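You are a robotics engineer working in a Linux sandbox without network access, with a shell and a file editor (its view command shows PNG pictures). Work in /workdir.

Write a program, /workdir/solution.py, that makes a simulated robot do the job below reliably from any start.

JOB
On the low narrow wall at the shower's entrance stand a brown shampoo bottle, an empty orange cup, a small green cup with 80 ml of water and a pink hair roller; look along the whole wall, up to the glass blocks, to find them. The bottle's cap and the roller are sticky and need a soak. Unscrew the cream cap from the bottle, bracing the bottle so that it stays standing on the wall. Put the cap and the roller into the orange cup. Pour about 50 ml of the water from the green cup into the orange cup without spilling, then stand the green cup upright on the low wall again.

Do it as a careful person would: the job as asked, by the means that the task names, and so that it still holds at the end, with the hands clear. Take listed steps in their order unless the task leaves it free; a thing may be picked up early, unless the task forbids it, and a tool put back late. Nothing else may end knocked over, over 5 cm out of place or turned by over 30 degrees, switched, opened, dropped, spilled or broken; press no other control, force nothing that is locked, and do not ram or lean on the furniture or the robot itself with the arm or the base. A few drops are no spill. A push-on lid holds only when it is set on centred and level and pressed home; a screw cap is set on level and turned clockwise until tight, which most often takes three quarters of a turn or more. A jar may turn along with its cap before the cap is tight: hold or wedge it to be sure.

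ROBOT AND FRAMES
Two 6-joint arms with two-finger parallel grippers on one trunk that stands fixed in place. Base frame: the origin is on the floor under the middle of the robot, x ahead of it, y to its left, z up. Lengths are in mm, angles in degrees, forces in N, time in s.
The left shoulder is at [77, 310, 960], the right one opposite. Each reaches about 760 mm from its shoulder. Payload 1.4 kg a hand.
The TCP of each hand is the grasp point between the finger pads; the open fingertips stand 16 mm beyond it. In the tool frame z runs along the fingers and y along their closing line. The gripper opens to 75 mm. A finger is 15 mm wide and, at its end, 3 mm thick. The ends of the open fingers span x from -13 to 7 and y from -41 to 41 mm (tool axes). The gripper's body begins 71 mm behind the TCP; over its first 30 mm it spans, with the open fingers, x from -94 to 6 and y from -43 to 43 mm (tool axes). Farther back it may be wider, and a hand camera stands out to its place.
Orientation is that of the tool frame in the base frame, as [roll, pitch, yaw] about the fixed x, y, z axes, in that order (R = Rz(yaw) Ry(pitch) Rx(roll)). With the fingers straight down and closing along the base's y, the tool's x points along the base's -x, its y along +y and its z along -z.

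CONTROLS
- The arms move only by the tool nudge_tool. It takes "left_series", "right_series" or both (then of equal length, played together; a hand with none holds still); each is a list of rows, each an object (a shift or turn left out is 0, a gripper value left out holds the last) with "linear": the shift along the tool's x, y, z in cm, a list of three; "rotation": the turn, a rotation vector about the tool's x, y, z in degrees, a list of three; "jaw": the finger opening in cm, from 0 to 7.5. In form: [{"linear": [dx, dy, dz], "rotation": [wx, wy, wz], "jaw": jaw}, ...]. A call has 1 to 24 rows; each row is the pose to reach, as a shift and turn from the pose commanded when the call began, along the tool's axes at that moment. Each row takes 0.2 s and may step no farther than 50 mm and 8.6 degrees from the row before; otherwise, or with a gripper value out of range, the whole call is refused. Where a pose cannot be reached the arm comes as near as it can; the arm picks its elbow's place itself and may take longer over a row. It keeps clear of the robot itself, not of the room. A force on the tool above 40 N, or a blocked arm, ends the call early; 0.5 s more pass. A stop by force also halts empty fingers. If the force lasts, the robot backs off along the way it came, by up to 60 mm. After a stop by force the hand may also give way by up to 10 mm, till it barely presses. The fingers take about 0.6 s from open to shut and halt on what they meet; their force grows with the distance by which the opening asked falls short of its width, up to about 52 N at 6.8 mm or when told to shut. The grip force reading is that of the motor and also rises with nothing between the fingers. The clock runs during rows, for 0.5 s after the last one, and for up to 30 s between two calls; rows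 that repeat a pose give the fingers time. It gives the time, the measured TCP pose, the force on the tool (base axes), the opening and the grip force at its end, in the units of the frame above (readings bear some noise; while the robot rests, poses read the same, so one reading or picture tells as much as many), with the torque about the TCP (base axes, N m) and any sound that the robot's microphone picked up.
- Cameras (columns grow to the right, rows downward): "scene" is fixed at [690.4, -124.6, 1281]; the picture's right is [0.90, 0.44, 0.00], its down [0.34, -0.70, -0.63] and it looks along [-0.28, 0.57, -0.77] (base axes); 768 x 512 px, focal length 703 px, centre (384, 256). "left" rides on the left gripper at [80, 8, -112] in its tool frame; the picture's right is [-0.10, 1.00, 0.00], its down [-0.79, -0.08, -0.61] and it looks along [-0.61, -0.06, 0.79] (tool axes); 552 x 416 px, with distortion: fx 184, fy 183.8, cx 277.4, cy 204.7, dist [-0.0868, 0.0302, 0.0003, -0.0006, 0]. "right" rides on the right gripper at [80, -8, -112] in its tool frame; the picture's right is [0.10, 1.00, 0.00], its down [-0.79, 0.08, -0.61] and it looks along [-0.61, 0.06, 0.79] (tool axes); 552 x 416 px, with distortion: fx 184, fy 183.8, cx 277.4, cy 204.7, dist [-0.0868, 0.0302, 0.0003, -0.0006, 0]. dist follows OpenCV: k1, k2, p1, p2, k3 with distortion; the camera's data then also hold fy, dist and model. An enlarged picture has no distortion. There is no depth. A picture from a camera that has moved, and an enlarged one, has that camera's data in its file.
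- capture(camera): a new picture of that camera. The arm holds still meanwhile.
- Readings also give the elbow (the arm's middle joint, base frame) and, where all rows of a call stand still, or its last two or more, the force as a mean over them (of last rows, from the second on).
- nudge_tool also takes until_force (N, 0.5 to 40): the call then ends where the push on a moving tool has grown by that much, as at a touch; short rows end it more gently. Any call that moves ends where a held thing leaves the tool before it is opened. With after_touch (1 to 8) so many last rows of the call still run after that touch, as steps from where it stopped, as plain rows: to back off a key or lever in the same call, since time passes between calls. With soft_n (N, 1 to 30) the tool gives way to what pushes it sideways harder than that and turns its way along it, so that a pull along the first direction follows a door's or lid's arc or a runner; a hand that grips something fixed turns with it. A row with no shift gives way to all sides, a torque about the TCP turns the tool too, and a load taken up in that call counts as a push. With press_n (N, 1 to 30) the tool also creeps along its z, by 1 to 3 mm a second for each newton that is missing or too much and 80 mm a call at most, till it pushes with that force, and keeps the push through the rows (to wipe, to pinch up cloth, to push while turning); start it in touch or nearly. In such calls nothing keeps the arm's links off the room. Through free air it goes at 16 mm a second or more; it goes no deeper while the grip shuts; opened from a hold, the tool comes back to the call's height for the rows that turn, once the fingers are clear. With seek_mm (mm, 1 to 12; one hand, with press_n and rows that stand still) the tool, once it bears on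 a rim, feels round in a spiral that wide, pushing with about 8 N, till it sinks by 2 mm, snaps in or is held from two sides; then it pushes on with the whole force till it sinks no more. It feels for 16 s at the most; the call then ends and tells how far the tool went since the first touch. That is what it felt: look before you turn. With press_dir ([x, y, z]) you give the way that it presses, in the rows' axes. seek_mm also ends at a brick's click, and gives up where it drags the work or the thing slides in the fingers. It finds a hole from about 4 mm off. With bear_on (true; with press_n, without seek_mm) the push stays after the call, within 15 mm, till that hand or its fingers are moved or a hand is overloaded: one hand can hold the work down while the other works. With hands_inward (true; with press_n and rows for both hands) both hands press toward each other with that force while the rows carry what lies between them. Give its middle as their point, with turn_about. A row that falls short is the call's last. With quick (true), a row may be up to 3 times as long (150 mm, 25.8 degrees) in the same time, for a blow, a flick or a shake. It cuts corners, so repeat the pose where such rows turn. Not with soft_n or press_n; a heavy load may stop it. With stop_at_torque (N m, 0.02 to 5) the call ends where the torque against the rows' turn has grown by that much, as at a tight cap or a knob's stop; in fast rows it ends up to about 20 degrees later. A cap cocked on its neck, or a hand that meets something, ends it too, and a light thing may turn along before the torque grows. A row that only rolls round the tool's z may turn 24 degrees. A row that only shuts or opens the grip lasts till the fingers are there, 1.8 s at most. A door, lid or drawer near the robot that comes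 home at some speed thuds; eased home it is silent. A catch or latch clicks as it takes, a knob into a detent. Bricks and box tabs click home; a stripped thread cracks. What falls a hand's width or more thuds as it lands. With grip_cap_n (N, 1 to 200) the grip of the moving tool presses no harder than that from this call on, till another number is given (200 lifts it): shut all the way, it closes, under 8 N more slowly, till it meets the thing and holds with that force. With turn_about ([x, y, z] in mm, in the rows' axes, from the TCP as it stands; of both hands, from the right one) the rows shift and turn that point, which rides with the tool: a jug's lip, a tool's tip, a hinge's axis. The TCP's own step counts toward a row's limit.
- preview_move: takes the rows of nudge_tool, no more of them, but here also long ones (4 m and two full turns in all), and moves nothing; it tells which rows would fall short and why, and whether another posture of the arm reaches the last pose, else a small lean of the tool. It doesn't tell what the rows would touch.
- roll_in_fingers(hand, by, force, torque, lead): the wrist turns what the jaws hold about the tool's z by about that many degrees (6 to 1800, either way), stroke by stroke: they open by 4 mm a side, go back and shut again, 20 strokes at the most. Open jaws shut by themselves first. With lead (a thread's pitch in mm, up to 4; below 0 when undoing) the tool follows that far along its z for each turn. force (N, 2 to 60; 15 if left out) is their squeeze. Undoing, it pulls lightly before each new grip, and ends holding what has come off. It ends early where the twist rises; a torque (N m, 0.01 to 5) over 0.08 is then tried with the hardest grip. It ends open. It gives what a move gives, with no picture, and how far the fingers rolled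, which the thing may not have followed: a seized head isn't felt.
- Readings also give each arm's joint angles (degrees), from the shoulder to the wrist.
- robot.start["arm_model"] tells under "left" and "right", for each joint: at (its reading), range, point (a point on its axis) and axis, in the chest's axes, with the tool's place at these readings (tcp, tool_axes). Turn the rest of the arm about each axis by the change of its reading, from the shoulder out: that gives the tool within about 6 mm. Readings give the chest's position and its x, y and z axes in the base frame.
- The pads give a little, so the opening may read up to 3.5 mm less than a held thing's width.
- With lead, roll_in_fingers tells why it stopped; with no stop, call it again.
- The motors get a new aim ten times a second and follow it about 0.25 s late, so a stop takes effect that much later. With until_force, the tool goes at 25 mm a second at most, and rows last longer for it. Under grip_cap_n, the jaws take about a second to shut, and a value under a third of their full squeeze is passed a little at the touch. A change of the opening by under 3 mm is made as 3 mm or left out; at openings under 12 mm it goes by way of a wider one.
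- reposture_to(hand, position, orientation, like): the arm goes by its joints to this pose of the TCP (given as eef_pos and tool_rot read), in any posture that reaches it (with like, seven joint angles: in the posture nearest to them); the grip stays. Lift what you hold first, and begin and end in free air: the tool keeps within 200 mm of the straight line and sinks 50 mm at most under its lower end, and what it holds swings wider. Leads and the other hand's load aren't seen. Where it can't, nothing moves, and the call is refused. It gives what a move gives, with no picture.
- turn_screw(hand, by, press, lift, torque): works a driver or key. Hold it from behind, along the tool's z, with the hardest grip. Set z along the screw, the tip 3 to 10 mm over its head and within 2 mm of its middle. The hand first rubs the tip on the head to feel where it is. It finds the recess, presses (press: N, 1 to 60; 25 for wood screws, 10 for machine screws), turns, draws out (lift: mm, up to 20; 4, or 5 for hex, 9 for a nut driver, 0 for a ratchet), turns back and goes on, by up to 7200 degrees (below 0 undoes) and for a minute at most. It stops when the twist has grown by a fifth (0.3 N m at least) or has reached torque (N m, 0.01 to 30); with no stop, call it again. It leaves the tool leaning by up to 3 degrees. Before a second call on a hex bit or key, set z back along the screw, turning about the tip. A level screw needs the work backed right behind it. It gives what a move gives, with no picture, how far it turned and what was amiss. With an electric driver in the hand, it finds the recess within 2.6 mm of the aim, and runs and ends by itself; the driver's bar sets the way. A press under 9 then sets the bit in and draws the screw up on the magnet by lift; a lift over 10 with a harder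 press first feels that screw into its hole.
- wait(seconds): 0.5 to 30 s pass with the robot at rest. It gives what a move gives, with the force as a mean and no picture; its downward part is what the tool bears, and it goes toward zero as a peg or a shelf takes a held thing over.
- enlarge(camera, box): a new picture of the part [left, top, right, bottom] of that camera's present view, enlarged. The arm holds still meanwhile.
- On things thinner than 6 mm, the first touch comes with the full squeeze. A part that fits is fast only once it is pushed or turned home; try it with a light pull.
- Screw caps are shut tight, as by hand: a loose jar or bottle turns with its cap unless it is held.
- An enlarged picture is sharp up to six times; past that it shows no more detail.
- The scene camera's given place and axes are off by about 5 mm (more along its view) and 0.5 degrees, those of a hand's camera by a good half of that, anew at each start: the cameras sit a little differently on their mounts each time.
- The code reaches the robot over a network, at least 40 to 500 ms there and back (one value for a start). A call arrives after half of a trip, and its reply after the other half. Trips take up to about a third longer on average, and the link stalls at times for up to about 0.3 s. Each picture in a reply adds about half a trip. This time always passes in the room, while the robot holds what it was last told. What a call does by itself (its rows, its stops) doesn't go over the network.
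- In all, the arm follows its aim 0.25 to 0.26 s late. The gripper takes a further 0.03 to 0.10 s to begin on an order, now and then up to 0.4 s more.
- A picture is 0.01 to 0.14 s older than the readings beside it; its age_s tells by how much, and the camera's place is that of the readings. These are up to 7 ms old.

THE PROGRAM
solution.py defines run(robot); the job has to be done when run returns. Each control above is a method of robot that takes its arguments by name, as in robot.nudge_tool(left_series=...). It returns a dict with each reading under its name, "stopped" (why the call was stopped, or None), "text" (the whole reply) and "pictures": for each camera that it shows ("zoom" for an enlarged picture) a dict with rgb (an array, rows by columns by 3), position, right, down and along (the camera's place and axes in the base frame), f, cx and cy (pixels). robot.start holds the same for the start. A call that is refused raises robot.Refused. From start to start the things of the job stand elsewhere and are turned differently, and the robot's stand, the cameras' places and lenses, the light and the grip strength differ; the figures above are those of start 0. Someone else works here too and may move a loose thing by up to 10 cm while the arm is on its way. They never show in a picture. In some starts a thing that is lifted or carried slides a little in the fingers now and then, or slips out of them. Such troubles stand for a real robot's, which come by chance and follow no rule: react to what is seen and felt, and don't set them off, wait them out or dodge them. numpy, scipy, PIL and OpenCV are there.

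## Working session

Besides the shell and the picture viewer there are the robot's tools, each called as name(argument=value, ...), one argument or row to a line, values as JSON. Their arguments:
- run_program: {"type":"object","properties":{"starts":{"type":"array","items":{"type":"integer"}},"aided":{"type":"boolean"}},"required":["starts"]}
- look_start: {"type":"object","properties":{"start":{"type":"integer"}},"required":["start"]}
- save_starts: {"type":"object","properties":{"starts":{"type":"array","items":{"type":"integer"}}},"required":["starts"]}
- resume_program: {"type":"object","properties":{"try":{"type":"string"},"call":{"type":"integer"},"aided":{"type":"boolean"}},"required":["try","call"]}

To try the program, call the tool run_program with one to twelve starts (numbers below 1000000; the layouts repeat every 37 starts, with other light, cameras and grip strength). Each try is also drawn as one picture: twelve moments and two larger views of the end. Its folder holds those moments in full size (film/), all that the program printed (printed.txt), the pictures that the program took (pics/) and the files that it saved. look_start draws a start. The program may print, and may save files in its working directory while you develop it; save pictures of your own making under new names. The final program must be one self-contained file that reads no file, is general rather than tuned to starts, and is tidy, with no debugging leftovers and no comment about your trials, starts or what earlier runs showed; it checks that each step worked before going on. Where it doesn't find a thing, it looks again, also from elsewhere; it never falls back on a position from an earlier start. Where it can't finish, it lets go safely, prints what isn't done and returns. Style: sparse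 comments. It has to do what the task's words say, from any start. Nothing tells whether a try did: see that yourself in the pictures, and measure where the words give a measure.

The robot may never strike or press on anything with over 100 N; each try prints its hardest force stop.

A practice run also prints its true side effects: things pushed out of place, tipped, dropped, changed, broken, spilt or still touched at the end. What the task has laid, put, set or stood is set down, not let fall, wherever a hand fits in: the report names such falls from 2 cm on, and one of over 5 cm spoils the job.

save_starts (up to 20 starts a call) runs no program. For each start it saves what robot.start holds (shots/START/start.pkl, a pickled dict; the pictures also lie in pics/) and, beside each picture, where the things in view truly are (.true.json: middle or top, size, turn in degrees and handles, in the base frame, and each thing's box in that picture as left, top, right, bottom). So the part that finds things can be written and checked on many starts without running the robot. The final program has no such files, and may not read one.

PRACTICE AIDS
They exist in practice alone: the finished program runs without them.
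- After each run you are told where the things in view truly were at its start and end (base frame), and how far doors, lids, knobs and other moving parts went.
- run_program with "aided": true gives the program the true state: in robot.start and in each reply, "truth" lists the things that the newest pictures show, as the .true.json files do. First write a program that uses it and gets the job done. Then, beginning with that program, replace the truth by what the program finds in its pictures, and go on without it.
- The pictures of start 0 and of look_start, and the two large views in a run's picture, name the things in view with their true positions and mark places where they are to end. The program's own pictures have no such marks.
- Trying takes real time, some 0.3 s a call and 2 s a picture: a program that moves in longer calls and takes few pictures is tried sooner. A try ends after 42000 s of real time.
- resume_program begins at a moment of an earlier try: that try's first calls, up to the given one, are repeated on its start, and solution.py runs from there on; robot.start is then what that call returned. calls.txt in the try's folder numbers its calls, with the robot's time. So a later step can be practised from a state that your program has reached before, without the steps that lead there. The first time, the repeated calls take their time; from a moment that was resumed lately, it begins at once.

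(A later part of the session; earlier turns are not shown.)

```bash
cd /workdir/dev; cat job.py
```

```text
PRESS, PULL, THREAD = 4.5, 4.0, 3.0


class Moved(Trouble):
    """Something is no longer where the plan had it."""


class Job:
    def __init__(self, robot):
        self.robot, self.room = robot, Room(robot)
        self.arms = self.left, self.right = [Arm(robot, self.room, side) for side in ("left", "right")]
        self.homes, self.full = {}, None

    def other(self, arm):
        return self.right if arm is self.left else self.left

    def go_to_best(self, arm, goals, marks):
        for k in np.argsort(-marks)[:6]:
            if arm.route(goals[k]) is not None:
                arm.travel(goals[k])
                return k
        raise Trouble(f"no clear way for the {arm.side} arm")

    def park(self, arm):
        """Take an arm away from the wall and out of the scene camera's sight of it."""
        if arm.parked:
            return
        outward = 1 if arm is self.left else -1
        headings, reach, height, pitch, roll = grid(
            outward * np.arange(-50, 41, 15), (170, 220, 270), (880, 950, 1020), (90, 60), (-60, 0, 60)).T
        p = np.c_[arm.chain.base[:2] + reach[:, None] * aim(headings, 0)[:, :2, 2], height]
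        goals = arm.solve(p, aim(headings, pitch, roll))
        goals = goals[(arm.ease(goals) > 4) & (self.room.local(p)[:, 0] < WALL_END - 60)]
        X, radii = arm.cloud(goals, thin=6)
        wall = self.room.spot(*grid(np.arange(-250, 250, 30), [0], (0, 100, 190)).T)
        sight = cKDTree(np.linspace(wall, self.room.eye.p, 30).reshape(-1, 3)).query(X)[0] - radii
        work = box_distance(self.room.local(X), (-330, -110, 0), (WALL_END, 110, 420)) - radii
        marks = (3 * np.minimum(arm.clearance(goals, thin=4), 60) + np.minimum(sight.min(1), 60)
                 + np.minimum(work.min(1), 80) - np.abs(goals - arm.q).sum(1) / 20)
        self.go_to_best(arm, goals, marks)
        arm.parked = True

    def view_from_above(self, arm, u, unlike=()):
        """Bring the hand's camera over that part of the wall, in a posture unlike the given ones."""
        target = self.room.spot(u, 0, 60)
        along, across, height, heading, pitch, roll = grid(
            (-60, 0, 60), (0, 50), (250, 290), (-40, -20, 0, 20, 40), (50, 70, 90), (-50, 0, 50)).T
        R = aim(bearing(target - arm.chain.base) + heading, pitch, roll)
        p = self.room.spot(u + along, across, height)
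        goals = arm.solve(p, R)
        sight = unit(target - p - R @ [80, 0, -112])[:, None] @ R @ [-0.2, 0, 0.98]
        good = (arm.ease(goals) > 6) & (sight[:, 0] > 0.85)
        goals, sight = goals[good], sight[good, 0]
        marks = np.minimum(arm.clearance(goals, thin=4) - 2 * arm.vagueness(), 30) + 100 * sight
        for q in unlike:
            marks += np.minimum(np.abs(goals - q).sum(1), 150) / 8
        self.go_to_best(arm, goals, marks)

    def get_bearings(self, arm):
        """Let an arm find out how it sits, by looking at the things from a few postures."""
        places = sorted((self.room.local(thing.p)[0] for thing in self.room.things.values()),
                        key=lambda u: np.linalg.norm(self.room.spot(u) - arm.chain.base))
        postures = []
        for u in np.resize(np.minimum(places[:2], 60), 4):
            self.view_from_above(arm, u, postures)
            postures.append(arm.q)
            arm.calibrate()
            matches = arm.look()[1]
            if len(postures) > 1 and sum(map(sound, matches.values())) > 1:
                return
        raise Trouble(f"the {arm.side} hand's camera does not make out the things")

    def watch(self):
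        seen, moved = self.room.survey(list(self.room.things))
        if moved:
            raise Moved(f"moved: {', '.join(moved)}")
        return seen

    def stand_off(self, arm, p, R, height=205):
        """Angles for waiting over a pose, if may be with the whole hand above the tallest thing."""
        goals = arm.solve(p + np.arange(0, 200, 15)[:, None] * UP, np.tile(R, (14, 1, 1)))
        goals = goals[:max(1, np.argmin(np.r_[arm.ease(goals) > 1, False]))]
        lowest = self.room.local(arm.cloud(goals, thin=4)[0])[..., 2].min(1)
        return goals[np.argmax(np.minimum(lowest, height) + 3 * np.minimum(arm.clearance(goals, thin=2), 25))]

    def reach(self, arm, name, offset, R, opening, steepen=0.0):
        """Bring the open fingers round a thing, with their grasp point at that offset from its foot."""
        planned = self.room.things[name].p
        goal = lambda back: backed(self.room.things[name].p + offset, R, back, steepen)
        arm.jaw(opening)
        arm.travel(self.stand_off(arm, *goal(55)))
        self.watch()
        arm.look()
        arm.travel(arm.solve(*goal(55)), pace=18)
        self.watch()
        for back in 55, 25, 0:
            arm.line(*goal(back), within=1.5 if back else 1)
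            view, matches = arm.look()
            if np.linalg.norm(self.room.things[name].p - planned) > 9 or (
                    not sound(matches[name]) and matches[name].total > 40 and name not in self.watch()):
                raise Moved(f"the {name} is not where it was")
        arm.line(*goal(0), within=1)

    def pick(self, name, grasp):
        arm, grip, heading, pitch = grasp
        self.park(self.other(arm))
        self.reach(arm, name, grip.height * UP, aim(heading, pitch), grip.opening)
        if abs(arm.jaw(0, grip.force) - grip.width + 1) > 5:
            raise Trouble(f"the fingers did not close on the {name} as they should")
        arm.held, arm.load = self.room.things.pop(name).into(*arm.place()), grip.mass
        arm.held.p[1] = 0
        self.room.sighted.pop(name, None)
        arm.rise(HOVER, pace=3, within=1.5)
        arm.look()

    def let_go(self, arm, opening):
        arm.jaw(opening)
        arm.held, arm.load, arm.droop = None, 0.0, np.zeros(6)

    def set_down(self, arm, foot, R, opening):
        """Stand the held thing on the wall from just above, and draw the hand back."""
        for _ in range(2):
            arm.look()
            arm.line(*arm.upright_at(foot + HOVER * UP, R), pace=8, within=1.5)
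        arm.line(*arm.upright_at(foot - 2 * UP, R), pace=3)
        thing = arm.held.out_of(*arm.place())
        self.room.things[thing.name] = Thing(thing.name, np.r_[thing.p[:2], WALL_HEIGHT],
                                             turn(bearing(thing.R[:, 0]) * UP), thing.parts)
        self.let_go(arm, opening)
        arm.line(*backed(*arm.place(), 55))
        matches = arm.look()[1]
        if thing.name not in self.room.survey([thing.name])[0] and not sound(matches[thing.name]):
            raise Moved(f"the {thing.name} does not show where it was set down")

    def shift(self, shifts):
        for _, grasp, goal, yaw, lift, turn_at in shifts:
            arm = grasp.arm
            self.pick(goal.name, grasp)
            if lift > HOVER:
                arm.rise(lift - HOVER)
            way = (goal.p - arm.held.out_of(*arm.place()).p) * [1, 1, 0]
            arm.sweep(*shift_poses(arm.place(), way, yaw, turn_at), pace=10)
            self.set_down(arm, goal.p, aim(grasp.heading + yaw, grasp.pitch), grasp.grip.opening)

    def start(self):
        if not self.room.locate_wall():
            raise Trouble("the wall is not in sight")
        self.room.survey(STANDING)
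        for arm in self.right, self.left:
            arm.calibrate()
            arm.look()
            self.park(arm)
        self.room.things, self.room.sighted = {}, {}
        self.room.survey(STANDING)
        for arm in self.right, self.left:
            self.park(self.other(arm))
            self.get_bearings(arm)
        self.homes = {name: self.room.things[name] for name in ("bottle", "orange")}

    def brace(self, holder, stance):
        bottle = self.room.things["bottle"]
        p, R = brace_pose(bottle, *stance)
        self.park(self.other(holder))
        self.reach(holder, "bottle", p - bottle.p, R, 62, STEEPEN)
        if not 30 < holder.jaw(0, 30) < 47:
            raise Trouble("the fingers did not close on the bottle's flat sides")
        holder.strain(holder.give(PRESS))

    def comes_away(self, turner, holder):
        """Try the cap with a light pull, and if it yields, with as much again."""
        height = lambda: turner.place()[0][2] - holder.place()[0][2]
        low, pull = height(), turner.give(-PULL)
        free_rise = turner.place(turner.q + pull)[0][2] - turner.place()[0][2]
        for pulls, share in (1, 0.25), (2, 0.8):
            turner.strain(pull)
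            print('   pull',free_rise,height()-low,turner.opening,self.robot.T('bottle'),self.robot.T('cap'))
            if height() - low < share * free_rise:
                turner.strain(-pulls * pull)
                return False
        return True

    def unscrew(self, turner, holder):
        """Turn the cap stroke by stroke till it comes away."""
        sweep, pitch, first = plan_stroke(turner, self.room.things["bottle"], 0.5)
        if sweep < 20:
            raise Trouble("there is no room to turn the cap")
        self.reach(turner, "bottle", CAP_GRIP * UP, aim(first, pitch), 44)
        for turned in range(sweep, 1100, sweep):
            if abs(turner.jaw(0, 40) - 30) > 4:
                raise Trouble("the fingers did not close on the cap")
            cap = Thing("cap", turner.place()[0] - (CAP_GRIP - CAP_FOOT) * UP).into(*turner.place())
            for part in np.array_split(np.arange(sweep // 5), sweep // 55 + 1):
                turner.sweep(*shift_poses(turner.place(), len(part) * THREAD / 72 * UP, 5 * len(part), (0, 1)), pace=20)
            print('   stroke',turner.place()[0],turner.force,self.robot.T('bottle'),self.robot.T('cap'))
            if self.comes_away(turner, holder):
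                turner.held, self.room.things["bottle"].parts = cap, SHAPES["bottle"][:1]
                return
            self.let_go(turner, 42)
            grasp = lambda: self.room.things["bottle"].p + (CAP_GRIP + THREAD * min(turned / 360, 1)) * UP
            turner.sweep(np.tile(grasp(), (13, 1)), aim(first + np.linspace(sweep, 0, 13), pitch), pace=25)
            turner.look()
            turner.line(grasp(), aim(first, pitch), within=1.2)
        raise Trouble("the cap does not come off")

    def open_bottle(self):
        for enough in 4, 0.3, 0.3:
            shifts, holder, stance = plan_opening(self.room, self.homes, enough)
            if not shifts:
                break
            self.shift(shifts)
        turner = self.other(holder)
        self.brace(holder, stance)
        self.unscrew(turner, holder)
        turner.travel(self.stand_off(turner, *turner.place(), 270), pace=15)
        turner.look()
        holder.strain(holder.give(-PRESS))
        self.let_go(holder, 62)
        holder.line(*backed(*holder.place(), 55, STEEPEN))

    def put_in(self, arm, floor, pitches):
        """Lower what the hand holds into the orange cup, as deep as the fingers fit, and let it go."""
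        self.park(self.other(arm))
        self.watch()
        cup = self.room.things["orange"]
        plans = plan_dip(arm, floor, pitches)
        goals = np.array([arm.solve(p + rise * UP, R) for _, p, R, rise in plans]).reshape(-1, 6)
        marks = np.array([plan[0] for plan in plans]) - np.abs(goals - arm.q).sum(1) / 100
        _, p, R, rise = plans[self.go_to_best(arm, goals, marks)]
        self.watch()
        for k in 1, 0.5, 0:
            arm.look()
            arm.line(p + self.room.things["orange"].p - cup.p + k * rise * UP, R, pace=8, within=1)
        print('   dip',arm.held.out_of(*arm.place()).p,self.robot.T(arm.held.name))
        self.let_go(arm, arm.opening + 6)
        arm.rise(rise)
        arm.look()

    def soak_cap(self):
        arm = next(arm for arm in self.arms if arm.held)
        self.put_in(arm, 2, range(50, 120, 10))

    def soak_roller(self):
        shifts, grasp = plan_access(self.room, self.homes, "roller", lambda least: plan_drop(self.room, "roller", 24, least))
        self.shift(shifts)
        self.pick("roller", grasp)
        self.put_in(grasp.arm, 24, [grasp.pitch])

    def put_back(self, name):
        if astray(self.room.things[name], self.homes[name]):
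            self.shift(plan_return(self.room, self.homes, name))

    def measure(self):
        """Millilitres in the green cup, or None."""
        for arm in self.arms:
            self.park(arm)
        self.watch()
        cup = self.room.things["green"].copy()
        view = self.room.scene(self.room.frame(cup.p + grid((-36, 36), (-36, 36), (0, 62))))
        (match,), _ = fit(view, [cup], [standing(cup, 10)], self.room.things.values(), reaches=(8, 5, 3, 2, 1, 1))
        level = waterline(view, cup) if sound(match) else None
        print('   level',level,level and water(level),match)
        return level and water(level)

    def pour(self):
        self.full = self.measure()
        flow, tilt = tilt_to_keep(self.full), tilt_to_keep(self.full - 50)
        shifts, (grasp, heading, way) = plan_access(self.room, self.homes, "green", lambda least: plan_pour(self.room, flow, tilt, least))
        self.shift(shifts)
        arm, place = grasp.arm, self.room.things["green"].p
        self.pick("green", grasp)

        def poses(*tilts):
            R = arm.upright_at(place, aim(heading, grasp.pitch))[1]
            return pour_poses(arm.held, self.room.things["orange"], R, aim(heading + way, 0)[:, 2], np.linspace(*tilts, 12), flow)

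        arm.travel(arm.solve(*poses(0, 0))[0], pace=12)
        self.watch()
        for a, b, pace in (0, flow - 8, 10), (flow - 8, tilt - 8, 3), (tilt - 8, tilt, 2):
            arm.look()
            arm.sweep(*poses(a, b), pace=pace)
            self.room.scene(self.room.frame(self.room.things["orange"].p + grid((-70, 70), (-70, 70), (40, 170))))
            print('   pour',b,self.robot.T('green'))
        self.robot.wait(seconds=3)
        arm.look()
        arm.sweep(*poses(tilt, 0), pace=10)
        R = aim(grasp.heading, grasp.pitch)
        arm.travel(arm.solve(*arm.upright_at(place + 20 * UP, R)), pace=12)
        self.set_down(arm, place, R, grasp.grip.opening)
        self.measure()
```

```bash
cd /workdir/dev; for f in spy.py e8.py e10.py exp.txt replay.py t_all.py t_ck.py sheet.py pic.py mock.py t1.py; do echo "#### $f"; cat $f; done; ls ../runs
```

```text
#### spy.py


import pickle, time, traceback, sys
np.set_printoptions(precision=1, suppress=True, linewidth=200)
NM={'green':'dosing cup','roller':'heated roller','orange':'rinsing cup','bottle':'shampoo bottle','cap':'shampoo bottle cap'}
class Spy:
    def __init__(s,robot):
        s.r=robot; s.start=robot.start; s.Refused=robot.Refused; s.log=[]; s.truth={}; s.note(robot.start); s.t=0
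    def note(s,o):
        for t in o.get('truth',[]) or []: s.truth[t['name']]=t
        if 't' in o: s.t=o['t']
    def __getattr__(s,name):
        def call(**kw):
            o=getattr(s.r,name)(**kw); s.note(o)
            e=dict(o)
            if e.get('pictures'): e['pictures']={k:{**p,'rgb':cv2.imencode('.png',p['rgb'])[1]} for k,p in e['pictures'].items()}
            s.log.append((name,kw,e))
            if o.get('stopped') or 'short' in o.get('text','') and name!='preview_move' or 'sound' in o.get('text','') or 'heard' in o.get('text',''): print('  !!',len(s.log),name,o.get('stopped'),[l for l in o['text'].split('\n') if 'short' in l or 'sound' in l or 'heard' in l])
            return o
        return call
    def T(s,k):
        t=s.truth.get(NM[k]); return t and f"{k}{[int(x) for x in t['centre']]} y{t['yaw']:.0f} t{t['tilt']}"+''.join(f' {a}={b}' for a,b in t.items() if a not in('name','centre','size','yaw','tilt','foot_top_z'))
    def save(s): pickle.dump((s.start,s.log),open('log.pkl','wb')); pickle.dump(VIEWS,open('views.pkl','wb'))
def trace(cls,name,show):
    f=getattr(cls,name)
    def g(self,*a,**k):
        t=time.process_time(); o=f(self,*a,**k); print(f'[{len(SPY.log)} {SPY.t:.0f}s cpu{time.process_time()-t:.1f}] {getattr(self,"side","")[:1]} {name}',show(self,o,*a,**k)); return o
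    setattr(cls,name,g)
def _look(self,o):
    return (f'held {self.held_match.share:.2f}/{self.held_match.hits} {self.held.p} {self.held.R[:,2]*57.3} ' if self.held else '')+' '.join(f'{k[0]}{m.share:.2f}/{m.hits}' for k,m in o[1].items())+f' vague {self.vagueness():.1f}'
def overlay(self,view):
    VIEWS.append((len(SPY.log),view.p,view.R,np.packbits(view.free>0.5),[(t.name,t.p,t.R,len(t.parts)) for t in list(self.room.things.values())+([self.held.out_of(*self.place())] if self.held else [])]))
VIEWS=[]
_l=Arm.look
def look(self):
    a=self.place(); b={k:t.p for k,t in self.room.things.items()}; o=_l(self)
    overlay(self,o[0]); print(f'[{len(SPY.log)} {SPY.t:.0f}s] {self.side[0]} look',_look(self,o),'jump',difference(self.place(),a),'things',' '.join(f'{np.linalg.norm(t.p-b[k]):.1f}' for k,t in self.room.things.items())); return o
Arm.look=look
import builtins
_OUT=open('trace.txt','w')
def print(*a,**k): builtins.print(*a,file=_OUT,flush=True)
trace(Arm,'calibrate',lambda s,o:(s.mount,round(s.mount_match,2)))
trace(Arm,'travel',lambda s,o,goal,**k:f'q {goal.round()} err {np.round(s.q-goal,2).tolist()}')
trace(Arm,'line',lambda s,o,p,R,**k:f'{p} miss {difference(s.place(),(p,R))} F {s.force}')
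trace(Arm,'jaw',lambda s,o,*a:f'{a} {o}')
trace(Room,'survey',lambda s,o,names:f'unseen {set(names)-o[0] or ""} moved {o[1] or ""}')
def spied(body):
    def run(robot):
        global SPY
        SPY=Spy(robot)
        try: body(SPY)
        except Exception: print(traceback.format_exc()); builtins.print(traceback.format_exc()[-500:])
        finally: SPY.save()
    return run
import io,os
class _P(pickle.Pickler):
    def persistent_id(s,o):
        if isinstance(o,Spy): return 'robot'
        if isinstance(o,type) and o.__module__==__name__: return o.__name__
class _U(pickle.Unpickler):
    def persistent_load(s,i): return SPY if i=='robot' else globals()[i]
def checkpoint(job):
    with supposing(job.room.eye,maps={},rgb=None,hsv=None,raw=None,near=None): _P(open(f'ck{BASE+len(SPY.log)}.pkl','wb')).dump(job)
BASE=0
def restore(run,call):
    global BASE
    BASE=call; SPY.log+=[]; return _U(open(f'/workdir/runs/{run}/ck{call}.pkl','rb')).load()
def _ck(name):
    f=getattr(Job,name)
    def g(self,*a,**k):
        o=f(self,*a,**k); checkpoint(self); print(f'CK {BASE+len(SPY.log)} after {name}'); return o
    setattr(Job,name,g)
for _n in 'start','pick','set_down','put_in','open_bottle','brace': _ck(_n)
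#### e8.py
G=lambda g:f'{g.arm.side[0]}{g.grip.width}/{g.heading:.0f}/{g.pitch:.0f}'
trace(Job,'pick',lambda s,o,n,g:f'{n} {G(g)} {SPY.T(n)}')
trace(Job,'set_down',lambda s,o,*a:' '.join(str(SPY.T(n)) for n in s.room.things))
trace(Job,'brace',lambda s,o,h,st:f'{np.round(st)} {SPY.T("bottle")}')
@spied
def run(robot):
    job=Job(robot); job.start(); job.open_bottle(); job.soak_cap(); job.put_back('bottle'); job.soak_roller(); job.pour(); job.put_back('orange'); job.put_back('bottle')
    for a in job.arms: job.park(a)
    print('DONE')
#### e10.py
@spied
def run(robot):
    job=restore('015_start16',335); arm=job.right; room=job.room; cup=room.things['orange']
    flow=33; place=arm.held.out_of(*arm.place()).p; place[2]=440; R0=arm.place()[1]
    exec(open('/workdir/dev/exp.txt').read(),P:={})
    heading,way,inset,shift=P['heading'],P['way'],P['inset'],np.array(P.get('shift',[0,0,0]))
    def poses(tilts):
        R = arm.upright_at(place, aim(heading, 90))[1]; held=arm.held; toward=aim(heading + way, 0)[:, 2]; tilts=np.array(tilts,float)
        lip = held.p + 60 * held.R[:, 2] + 29.9 * toward @ R
        ins = np.interp(tilts, (0, flow - 6,45,70), (-8, *inset))
        slope = np.radians(tilts + 5)
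        rise = np.maximum((ins * np.cos(slope) + P.get('gap',5)) / np.sin(slope), np.interp(tilts, (0, 60), (20, 4)))
        turns = Rotation.from_rotvec(tilts[:, None] * np.cross(UP, toward), degrees=True).as_matrix() @ R
        return shift+cup.p + (95 + np.minimum(rise, 68))[:, None] * UP + (ins - 34)[:, None] * toward - turns @ lip, turns
    tilt=lambda:np.degrees(np.arccos(arm.held.out_of(*arm.place()).R[2,2]))
    arm.travel(arm.solve(*poses([0]))[0], pace=12)
    arm.look()
    arm.sweep(*poses(np.linspace(0,P['first'],12)),pace=10)
    arm.look(); arm.line(*[x[0] for x in poses([P['first']])],within=1)
    for T in P['calls']:
        arm.send(arm.solve(*poses(T)))
        builtins.print(T[-1],round(tilt(),1),difference(arm.place(),[x[0] for x in poses(T[-1:])]),robot.t,robot.T('green'))
    arm.sweep(*poses(np.linspace(T[-1],0,12)),pace=10)
    room.scene(room.frame(cup.p+grid((-80,80),(-80,80),(0,100))))
    arm.travel(arm.solve(*arm.upright_at(place + 20 * UP, aim(130,90))), pace=12); robot.wait(seconds=2)
    g=arm.held.out_of(*arm.place())
    with supposing(room,arms=[]): view=room.scene(room.frame(g.p+grid((-36,36),(-36,36),(0,62))))
    m,_=fit(view,[g],[[10,10,0,1,1,0]],reaches=(8,5,3,2,1,1)); l=waterline(view,g); builtins.print('level',l,'left',l and 1.71*(l-3.3),m)
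    tilts=np.linspace(0,88,20); R=Rotation.from_rotvec(tilts[:, None] * np.cross(UP, aim(310+180,0)[:,2]), degrees=True).as_matrix()@aim(310,90); Q=arm.solve(np.tile([520,-250,720],(20,1)),R)
    arm.travel(Q[0],pace=12); arm.follow(Q,40); robot.wait(seconds=6)
#### exp.txt
heading,way,inset=90,180,(17,24,28)
first=27
calls=[[33,40,47,54,61,66],[72,76,77,71,64,57,50,43,36,29,27]]
#### replay.py
import sys,pickle,os,glob,cv2,copy
d=glob.glob('/workdir/runs/'+sys.argv[1]+'*')[0]
src=open(sys.argv[2] if len(sys.argv)>2 else d+'/solution.py').read()
start,log=pickle.load(open(d+'/log.pkl','rb'))
os.makedirs('/tmp/replay',exist_ok=True); os.chdir('/tmp/replay')
class Refused(Exception): pass
class R:
    Refused=Refused; start=start; i=0
    def __getattr__(s,name):
        def call(**kw):
            n,k,o=log[s.i]; s.i+=1
            assert n==name,(s.i,n,name)
            o=dict(o)
            if o.get('pictures'): o['pictures']={c:{**p,'rgb':cv2.imdecode(p['rgb'],1)} for c,p in o['pictures'].items()}
            return o
        return call
G={'__name__':'solution'}; exec(compile(src,'solution.py','exec'),G); G['run'](R())
#### t_all.py
from mock import *
G=lambda g:f'{g.arm.side[0]}{g.grip.width}/{g.heading:.0f}/{g.pitch:.0f}'
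def show(room,s):
    t=room.things[s.goal.name]
    print(f' {t.name[0]}{room.along(t):.0f}>{room.along(s.goal):.0f} {G(s.grasp)}'+(f' LIFT' if s.lift>6 else '')+f' m{s.mark:.0f}',end=';')
    room.things[t.name]=t.moved(s.goal.p,s.yaw)
def back(k):
    if astray(room.things[k],homes[k]):
        for s in plan_return(room,homes,k): show(room,s)
for i in (map(int,sys.argv[1:]) if sys.argv[1:] else range(37)):
    room,L,Rr=world(i,0); homes={k:room.things[k] for k in('bottle','orange')}; t0=time.time()
    print(i,end='')
    try:
        shifts,holder,stance=plan_opening(room,homes,4)
        for s in shifts: show(room,s)
        print(' BRACE',holder.side[0],*np.round(stance[:3]).astype(int),'!'*len(plan_opening(room,homes,0.3)[0]),end='')
        b=room.things['bottle']; b.parts=b.parts[:1]; turner=L if holder is Rr else Rr
        with supposing(turner,held=Thing('cap',[0,0,17.4],aim(0,90).T),opening=30):
            if not plan_dip(turner,2,(90,80,70,60,50,100)): print(' NODIP',end='')
        back('bottle')
        shifts,g=plan_access(room,homes,'roller',lambda least:plan_drop(room,'roller',23,least))
        for s in shifts: show(room,s)
        print(' ROL',G(g),end=''); del room.things['roller']
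        shifts,(g,*r)=plan_access(room,homes,'green',lambda least:plan_pour(room,35,68,least))
        for s in shifts: show(room,s)
        print(' POUR',G(g),*map(int,r),end=''); back('orange'); back('bottle')
        print(f' {time.time()-t0:.0f}s',flush=True)
    except Trouble as e: print(' TROUBLE',e,f'{time.time()-t0:.1f}s',flush=True)
#### t_ck.py
import sys,os
os.chdir('/tmp/replay'); __name__='solution'
exec(open('/workdir/solution.py').read()); print=builtins.print
class R0: start={}; Refused=Exception
SPY=Spy(R0)
#### sheet.py
import pickle,sys,cv2,numpy as np,glob
d=glob.glob('/workdir/runs/'+sys.argv[1]+'*')[0]; cam=sys.argv[2]; cols=int(sys.argv[3]); H=int(sys.argv[4]); lo,hi=(list(map(int,sys.argv[5].split(':'))) if sys.argv[5:] else (0,9999)); crop=list(map(int,sys.argv[6].split(','))) if sys.argv[6:] else None
start,log=pickle.load(open(d+'/log.pkl','rb')); ims=[]
for i,(n,kw,o) in enumerate(log):
    if o.get('pictures') and n in('enlarge','capture') and (kw['camera']==cam or cam=='all' or cam=='hand' and kw['camera']!='scene') and lo<=i+1<=hi:
        im=cv2.imdecode(list(o['pictures'].values())[0]['rgb'],1)[...,::-1]
        if crop: im=im[crop[1]:crop[3],crop[0]:crop[2]]
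        im=np.ascontiguousarray(cv2.resize(im,None,fx=H/im.shape[0],fy=H/im.shape[0],interpolation=cv2.INTER_AREA)); cv2.putText(im,str(i+1),(4,16),0,.55,(0,255,255),2); ims.append(im)
W=max(i.shape[1] for i in ims); ims=[np.pad(i,((0,H-i.shape[0]),(0,W-i.shape[1]),(0,0))) for i in ims]; ims+=[0*ims[0]]*(-len(ims)%cols)
cv2.imwrite('/tmp/p.png',np.vstack([np.hstack(ims[k:k+cols]) for k in range(0,len(ims),cols)]))
#### pic.py
import pickle,sys,cv2,numpy as np
d=sys.argv[1]; import glob; d=glob.glob('/workdir/runs/'+d+'*')[0]
start,log=pickle.load(open(d+'/log.pkl','rb')); ims=[]
for a in sys.argv[2:]:
    n,*box=map(int,a.split(','))
    p=list(log[n-1][2]['pictures'].values())[0]; im=cv2.imdecode(p['rgb'],1)[...,::-1]
    if box: im=im[box[1]:box[3],box[0]:box[2]]
    ims.append(cv2.resize(im,None,fx=400/im.shape[0],fy=400/im.shape[0],interpolation=cv2.INTER_CUBIC))
cv2.imwrite('/tmp/p.png',np.hstack(ims))
#### mock.py
from v0 import loadshot
import time,sys,pickle
for f in ['geo','vis','fit','kin','room','arm','plan']: exec(compile(open(f+'.py').read(),f+'.py','exec'))
np.set_printoptions(precision=1, suppress=True, linewidth=200)
NM={'green':'dosing cup','roller':'heated roller','orange':'rinsing cup','bottle':'shampoo bottle'}
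class Rob: pass
def world(i,seed=None):
    s,T=loadshot(i); r=Rob(); r.start=s; room=Room(r); L=T['shower ledge']
    room.origin=np.array(L['top'],float); room.R=turn([0,0,L['yaw']+90])
    room.things={k:Thing(k,T[n]['centre'][:2]+[440],turn([0,0,T[n]['yaw']])) for k,n in NM.items()}
    left,right=Arm(r,room,'left'),Arm(r,room,'right')
    left.q=np.array([30,10,100,60,0,0.]); right.q=np.array([-30,10,100,60,0,0.])
    if seed is not None:
        g=np.random.default_rng(seed+i)
        for a in (left,right): a.flaws=a.flaws+SPREAD*g.normal(size=len(SPREAD))
    return room,left,right
#### t1.py
exec(open('t_ck.py').read())
job=restore('015_start16',335); arm=job.right; room=job.room; cup=room.things['orange']
tilts=np.linspace(0,79,7)
for way in 0,180:
    poses=[pour_poses(arm.held,cup,aim(h,90),aim(h+way,0)[:,2],tilts,33) for h in HEADINGS]
    marks=rate(arm,zip(*(np.swapaxes(part,0,1) for part in zip(*poses))),None,orange=10)
    print(way,[(int(h),round(m)) for h,m in zip(HEADINGS,marks) if m>0])
print(arm.solve(*pour_poses(arm.held,cup,aim(70,90),aim(250,0)[:,2],tilts,33)),arm.chain.low,arm.chain.high)
003_start1
004_start17
005_start1
006_start1
006_start17
006_start18
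006_start29
006_start8
007_start36
008_start1
009_start1
010_start29
011_start29
012_start3
013_start3
014_start16
014_start3
015_start16
015_start3
016_start16
017_start16
018_start16
019_start16
020_start16
021_start16
022_start16
023_start16
024_start21
024_start3
024_start8
025_start16
026_start16
027_start16
028_start16
029_start16
030_start16
```

```bash
cd /workdir/runs; grep -E "look|line" 030_start16/trace.txt | cut -c1-220; cat 030_start16/printed.txt | cut -c1-250; grep -E "look" 015_start16/trace.txt | grep held | cut -c1-120 | tail -32
```

```text
[4 549s] r look held 0.63/34 [ 0.9  0.6 46.6] [  0.9  -0.6 -57.3] o1.00/85 b0.72/79 vague 1.4 jump [-0.8  0.5  1.1  0.2  0.4  0.1] things 0.7 0.5
[6 554s] r look held 0.52/27 [ 3.4  1.  40. ] [  0.4  -0.4 -57.3] o0.94/81 b0.74/71 vague 1.2 jump [ 0.1  0.1  0.3  0.  -0.   0.1] things 0.2 0.1
[8 557s cpu0.0] r line [352.6 -76.  569.1] miss [ 0.9  0.2  0.4  0.3  0.  -0.1] F [-0.3 -0.7  2.2]
66 65.7 [ 2.7 -0.1  0.8 -0.3 -0.4 -0.3] 558.6 green[363, -87, 566] y-21 t62
27 28.1 [-0.5  0.1 -0.4  1.1  0.4  0. ] 561.4 green[360, -75, 558] y-37 t24
level 13.852457354530443 left 18.044702076247056 [Match(share=0.6, hits=66, total=110)]
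[50 92s] l look held 0.43/29 [35.6  1.  30.4] [-45.2   0.1 -35.2] o0.00/0 r0.00/0 b0.67/49 vague 1.3 jump [-1.1 -0.2 -1.
[53 100s] l look held 0.17/11 [35.6  1.  30.4] [-45.2   0.1 -35.2] o0.70/69 r0.90/36 b0.65/53 vague 1.1 jump [ 1.4  1.  
[56 103s] l look held 0.23/15 [35.6  1.  30.4] [-45.2   0.1 -35.2] o0.66/64 r0.88/35 b0.65/64 vague 1.0 jump [ 0.3  0.1 
[88 148s] r look held 0.68/56 [140.8   0.6 111.6] [-45.1  -0.1 -35.4] o0.00/0 r0.00/0 g0.00/0 vague 1.9 jump [ 0.2  0.1 
[91 156s] r look held 0.67/55 [142.6   1.7 112.1] [-46.9  -0.8 -32.9] o0.00/0 r0.00/0 g0.00/0 vague 2.2 jump [ 0.3 -0.7 
[95 161s] r look held 0.65/54 [143.5   2.3 111.9] [-47.4  -0.8 -32.1] o0.00/0 r0.00/0 g0.00/0 vague 2.5 jump [ 0.3 -0.1 
[181 320s] r look held 0.59/10 [ 3.2 -0.  17.1] [-10.4   0.  -56.3] o0.99/95 r1.00/42 g0.68/39 b0.94/65 vague 1.0 jump [
[190 342s] r look held 1.00/26 [10.5  0.3 21.3] [-12.4  -0.  -55.9] o1.00/65 r1.00/57 g0.99/68 b0.72/67 vague 1.3 jump [
[193 345s] r look held 1.00/27 [12.1  0.2 21. ] [-13.6   0.  -55.7] o1.00/66 r1.00/58 g0.97/68 b0.71/67 vague 1.1 jump [
[199 352s] r look held 0.70/16 [12.1  0.2 21. ] [-13.6   0.  -55.7] o1.00/77 r1.00/64 g0.97/75 b0.67/55 vague 1.0 jump [
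[241 406s] l look held 0.75/68 [105.6   0.7  91.2] [-44.7  -0.3 -35.9] o0.00/0 r0.00/0 g1.00/12 vague 1.7 jump [ 0.4  0.
[244 416s] l look held 0.84/74 [107.6   0.7  89.9] [-44.7  -0.4 -35.9] o0.00/0 r0.00/0 g0.70/19 vague 1.7 jump [ 0.3 -0.
[249 421s] l look held 0.83/75 [107.4   0.7  89.3] [-44.8  -0.4 -35.7] o0.00/0 r0.00/0 g0.62/13 vague 2.0 jump [ 0.1 -0.
[286 471s] r look held 1.00/48 [19.1 -0.1 57.9] [-13.5   0.4 -55.7] o0.00/0 g0.00/0 b0.00/0 vague 1.7 jump [ 0.1 -0.1  0
[290 475s] r look held 1.00/50 [19.  -0.5 57.9] [-12.8  -0.  -55.8] o1.00/63 g1.00/26 b1.00/19 vague 1.5 jump [ 0.8 -0. 
[293 478s] r look held 0.98/50 [19.2 -0.  58.2] [-13.3   0.1 -55.7] o1.00/63 g1.00/26 b1.00/19 vague 1.3 jump [ 0.1  0. 
[299 485s] r look held 0.63/27 [10.5 -0.1 58.8] [ -0.5   0.2 -57.3] o1.00/71 g1.00/25 b1.00/10 vague 1.2 jump [ 0.2 -0.1
[335 536s] r look held 0.85/47 [ 0.9  0.6 46.3] [  1.3  -0.6 -57.3] o0.99/109 b0.95/53 vague 1.1 jump [ 0.  0. -0.  0. -
[340 549s] r look held 0.93/51 [ 1.1  0.2 47. ] [  0.8  -0.5 -57.3] o0.92/12 b0.64/45 vague 1.9 jump [ 0.8  0.3  0.9  0.
[343 554s] r look held 0.98/51 [ 0.9  0.3 46.8] [  0.3  -0.2 -57.3] o1.00/10 b0.56/32 vague 1.8 jump [-0.  -0.3  0.4 -0.
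[349 572s] r look held 0.96/51 [ 0.9  0.6 46.7] [  0.1  -0.1 -57.3] o0.00/0 b0.63/22 vague 1.8 jump [ 0.3  0.3  0.5 -0. 
[354 585s] r look held 0.94/50 [ 0.4  0.8 47.2] [ -0.3   0.2 -57.3] o0.00/0 b0.68/19 vague 1.8 jump [ 0.   0.3  0.3 -0.1
[360 608s] r look held 0.82/45 [ 1.2  0.5 46.7] [  0.4  -0.1 -57.3] o0.94/101 b0.94/66 vague 1.4 jump [-0.6  0.2 -1.   0
[366 614s] r look held 0.83/44 [ 0.9  0.4 46.4] [  1.3  -0.3 -57.3] o0.95/105 b0.98/53 vague 1.2 jump [-0.4  0.2 -0.3  0
```

```bash
cd /workdir/runs; for r in 02[5-9]_start16 030_start16; do echo "== $r"; cat $r/printed.txt | cut -c1-160 | head -8; grep look $r/trace.txt | cut -c1-190; done; grep "   pour" 015_start16/trace.txt
```

```text
== 025_start16
[ 0.028 -0.281  0.048 -0.074  0.065 -0.108 -0.117  0.042 -0.825 -0.024 -0.006  0.007] [0.01  0.206 0.525 0.301 0.031 0.052 0.688 0.165 0.356 0.011 0.013 0.008] 
== 026_start16
[ 0.002 -0.188 -0.053  0.06   0.065 -0.099  0.114  0.002 -0.644  0.004 -0.005 -0.005] [0.016 0.073 0.114 0.092 0.037 0.039 0.617 0.031 0.209 0.004 0.009 0.009] 
== 027_start16
[-0.008 -0.165 -0.03   0.15   0.058  0.036  0.209 -0.032 -0.663 -0.003  0.002  0.006] [0.012 0.022 0.034 0.043 0.019 0.026 0.215 0.023 0.081 0.004 0.005 0.004] 
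== 028_start16
23.656493351583045
[4 550s] r look held 0.63/33 [-0.2  0.4 44.9] [  1.9  -0.3 -57.3] o1.00/85 b0.85/17 vague 1.4 jump [-1.   0.3  0.9  0.2  0.4  0.1] things 0.8 0.0
[6 555s] r look held 0.52/27 [ 0.2  0.1 45.1] [  0.9   0.1 -57.3] o0.99/88 b1.00/29 vague 1.3 jump [ 0.2  0.   0.8 -0.  -0.1  0.2] things 0.4 0.0
[13 579s] r look held 0.89/49 [ 4.8  0.7 42.8] [ -2.5  -0.5 -57.2] o0.96/106 b0.97/60 vague 1.4 jump [ 1.4 -0.6 -0.5 -0.1 -0.3 -0.2] things 0.2 1.3
[16 582s] r look held 0.84/46 [ 4.9  1.1 43.2] [ -2.2  -0.8 -57.3] o0.97/107 b0.98/52 vague 1.2 jump [-0.2  0.1 -0.4 -0.1 -0.1  0. ] things 1.2 0.8
[25 595s] r look o0.96/97 b0.97/85 g0.73/52 vague 1.1 jump [-0.6 -0.1  0.2  0.   0.2  0. ] things 0.3 0.3 0.8
== 029_start16
66 65.9 [ 1.3  0.  -0.2 -0.2 -0.2  0. ] 561.9 green[379, -90, 566] y-40 t65
27 69.2 [ -3.9 -22.6  -2.1  39.6 -14.5  -0.2] 562.9 green[379, -92, 567] y-37 t68
n send
    reply = self.nudge(rows, **options)
  File "solution.py", line 883, in nudge
    reply = self.robot.nudge_tool(**{self.side + "_series": rows}, **options)
  File "solution.py", line 1647, in call
    o=getattr(s.r,name)(**kw); s.note(o)
[4 550s] r look held 0.63/34 [ 1.   0.5 46.9] [  0.6  -0.4 -57.3] o1.00/83 b0.93/14 vague 1.5 jump [-1.1  0.3  0.8  0.2  0.4  0.1] things 0.7 0.0
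[6 555s] r look held 0.58/30 [ 0.4  0.7 47.2] [  1.   -0.6 -57.3] o1.00/84 b1.00/29 vague 1.3 jump [ 0.1  0.   0.8 -0.  -0.2  0.2] things 0.4 0.0
== 030_start16
66 65.7 [ 2.7 -0.1  0.8 -0.3 -0.4 -0.3] 558.6 green[363, -87, 566] y-21 t62
27 28.1 [-0.5  0.1 -0.4  1.1  0.4  0. ] 561.4 green[360, -75, 558] y-37 t24
level 13.852457354530443 left 18.044702076247056 [Match(share=0.6, hits=66, total=110)]
[4 549s] r look held 0.63/34 [ 0.9  0.6 46.6] [  0.9  -0.6 -57.3] o1.00/85 b0.72/79 vague 1.4 jump [-0.8  0.5  1.1  0.2  0.4  0.1] things 0.7 0.5
[6 554s] r look held 0.52/27 [ 3.4  1.  40. ] [  0.4  -0.4 -57.3] o0.94/81 b0.74/71 vague 1.2 jump [ 0.1  0.1  0.3  0.  -0.   0.1] things 0.2 0.1
   pour 25.25 green[399, -176, 557] y3 t26
   pour 51.25 green[398, -176, 557] y12 t52
   pour 59.25 green[398, -177, 559] y17 t59
```

```bash
cd /workdir/dev; python3 sheet.py 030 hand 2 416
```

```text
(no output)
```

View /tmp/p.png

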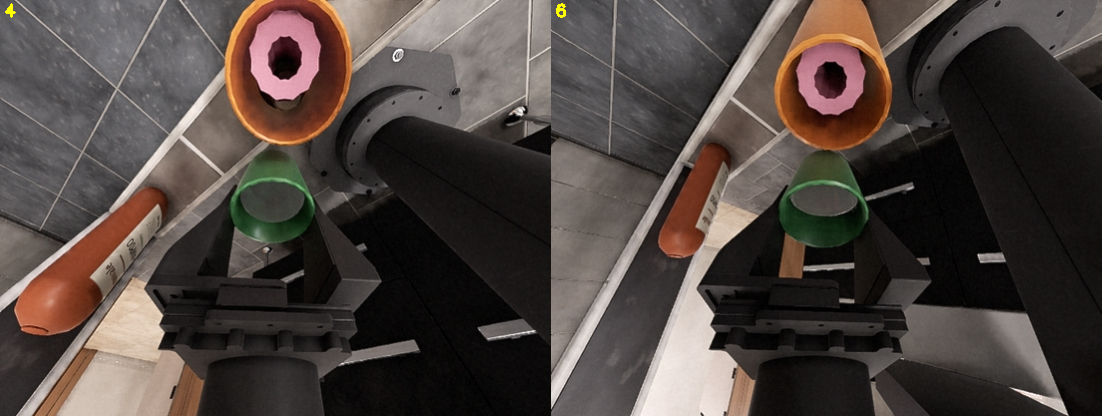

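```bash
cd /workdir/dev; python3 sheet.py 015_start16 hand 3 300 186:204; cp /tmp/p.png /tmp/p1.png; python3 sheet.py 015_start16 hand 3 300 286:308; python3 -c "
import cv2,numpy as np
a,b=cv2.imread('/tmp/p1.png'),cv2.imread('/tmp/p.png'); cv2.imwrite('/tmp/p.png',np.vstack([a,b]))"; grep -E "dip|CK" ../runs/015_start16/trace.txt
```

```text
   dip [ 359.3 -143.3  502. ] cap[369, -144, 513] y-56 t1
   dip [ 352.1 -129.9  472.6] roller[358, -138, 500] y-35 t0
```

View /tmp/p.png

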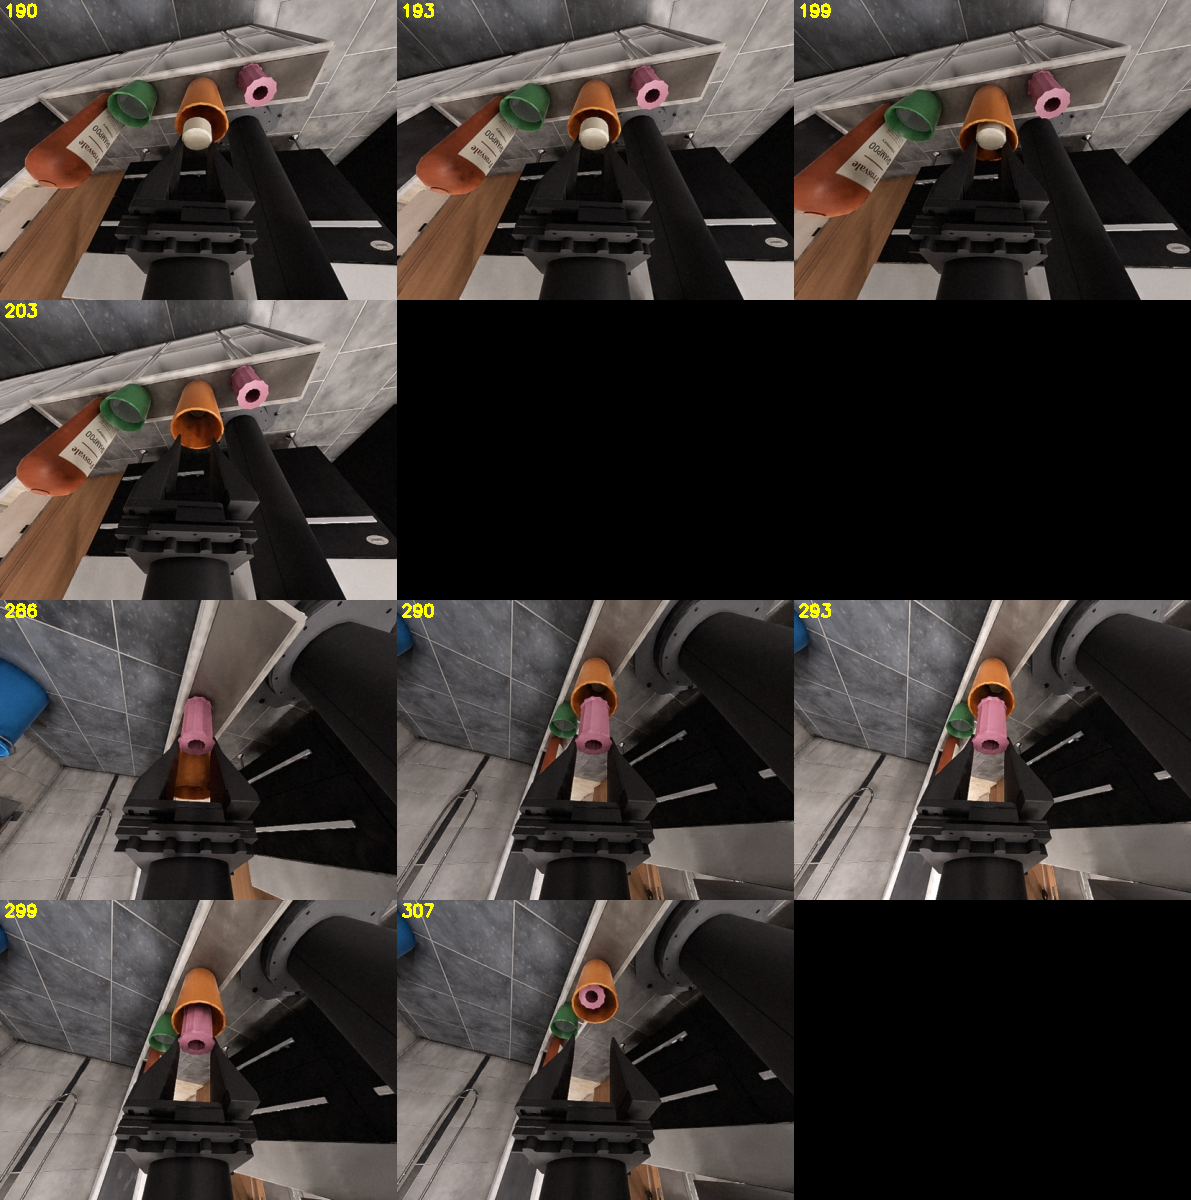

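```bash
cd /workdir/runs; ls 015_start16 | head -40; for f in 015_start16/*.txt; do echo $f; wc -l $f; done; tail -5 015_start16/calls.txt | cut -c1-300; grep -n "!!" 015_start16/trace.txt | cut -c1-200; cd ../dev; python3 pic.py 015_start16 203,230,110,320,220 293,230,60,320,170
```

```text
calls.txt
ck101.pkl
ck121.pkl
ck184.pkl
ck203.pkl
ck241.pkl
ck259.pkl
ck26.pkl
ck286.pkl
ck307.pkl
ck335.pkl
ck373.pkl
ck50.pkl
ck62.pkl
ck88.pkl
film
film.png
log.pkl
pics
printed.txt
solution.py
trace.txt
views.pkl
015_start16/calls.txt
376 015_start16/calls.txt
015_start16/printed.txt
0 015_start16/printed.txt
015_start16/trace.txt
239 015_start16/trace.txt
372 623.3 s enlarge
373 623.5 s enlarge
374 628.0 s nudge_tool
375 632.2 s nudge_tool
376 632.2 s enlarge
125:  !! 184 nudge_tool None ['left hand out of reach, approached as far as the arm can: row 14 (row 14: the arm would meet the other arm; short by 3.0 mm and 1.0 degrees)']
```

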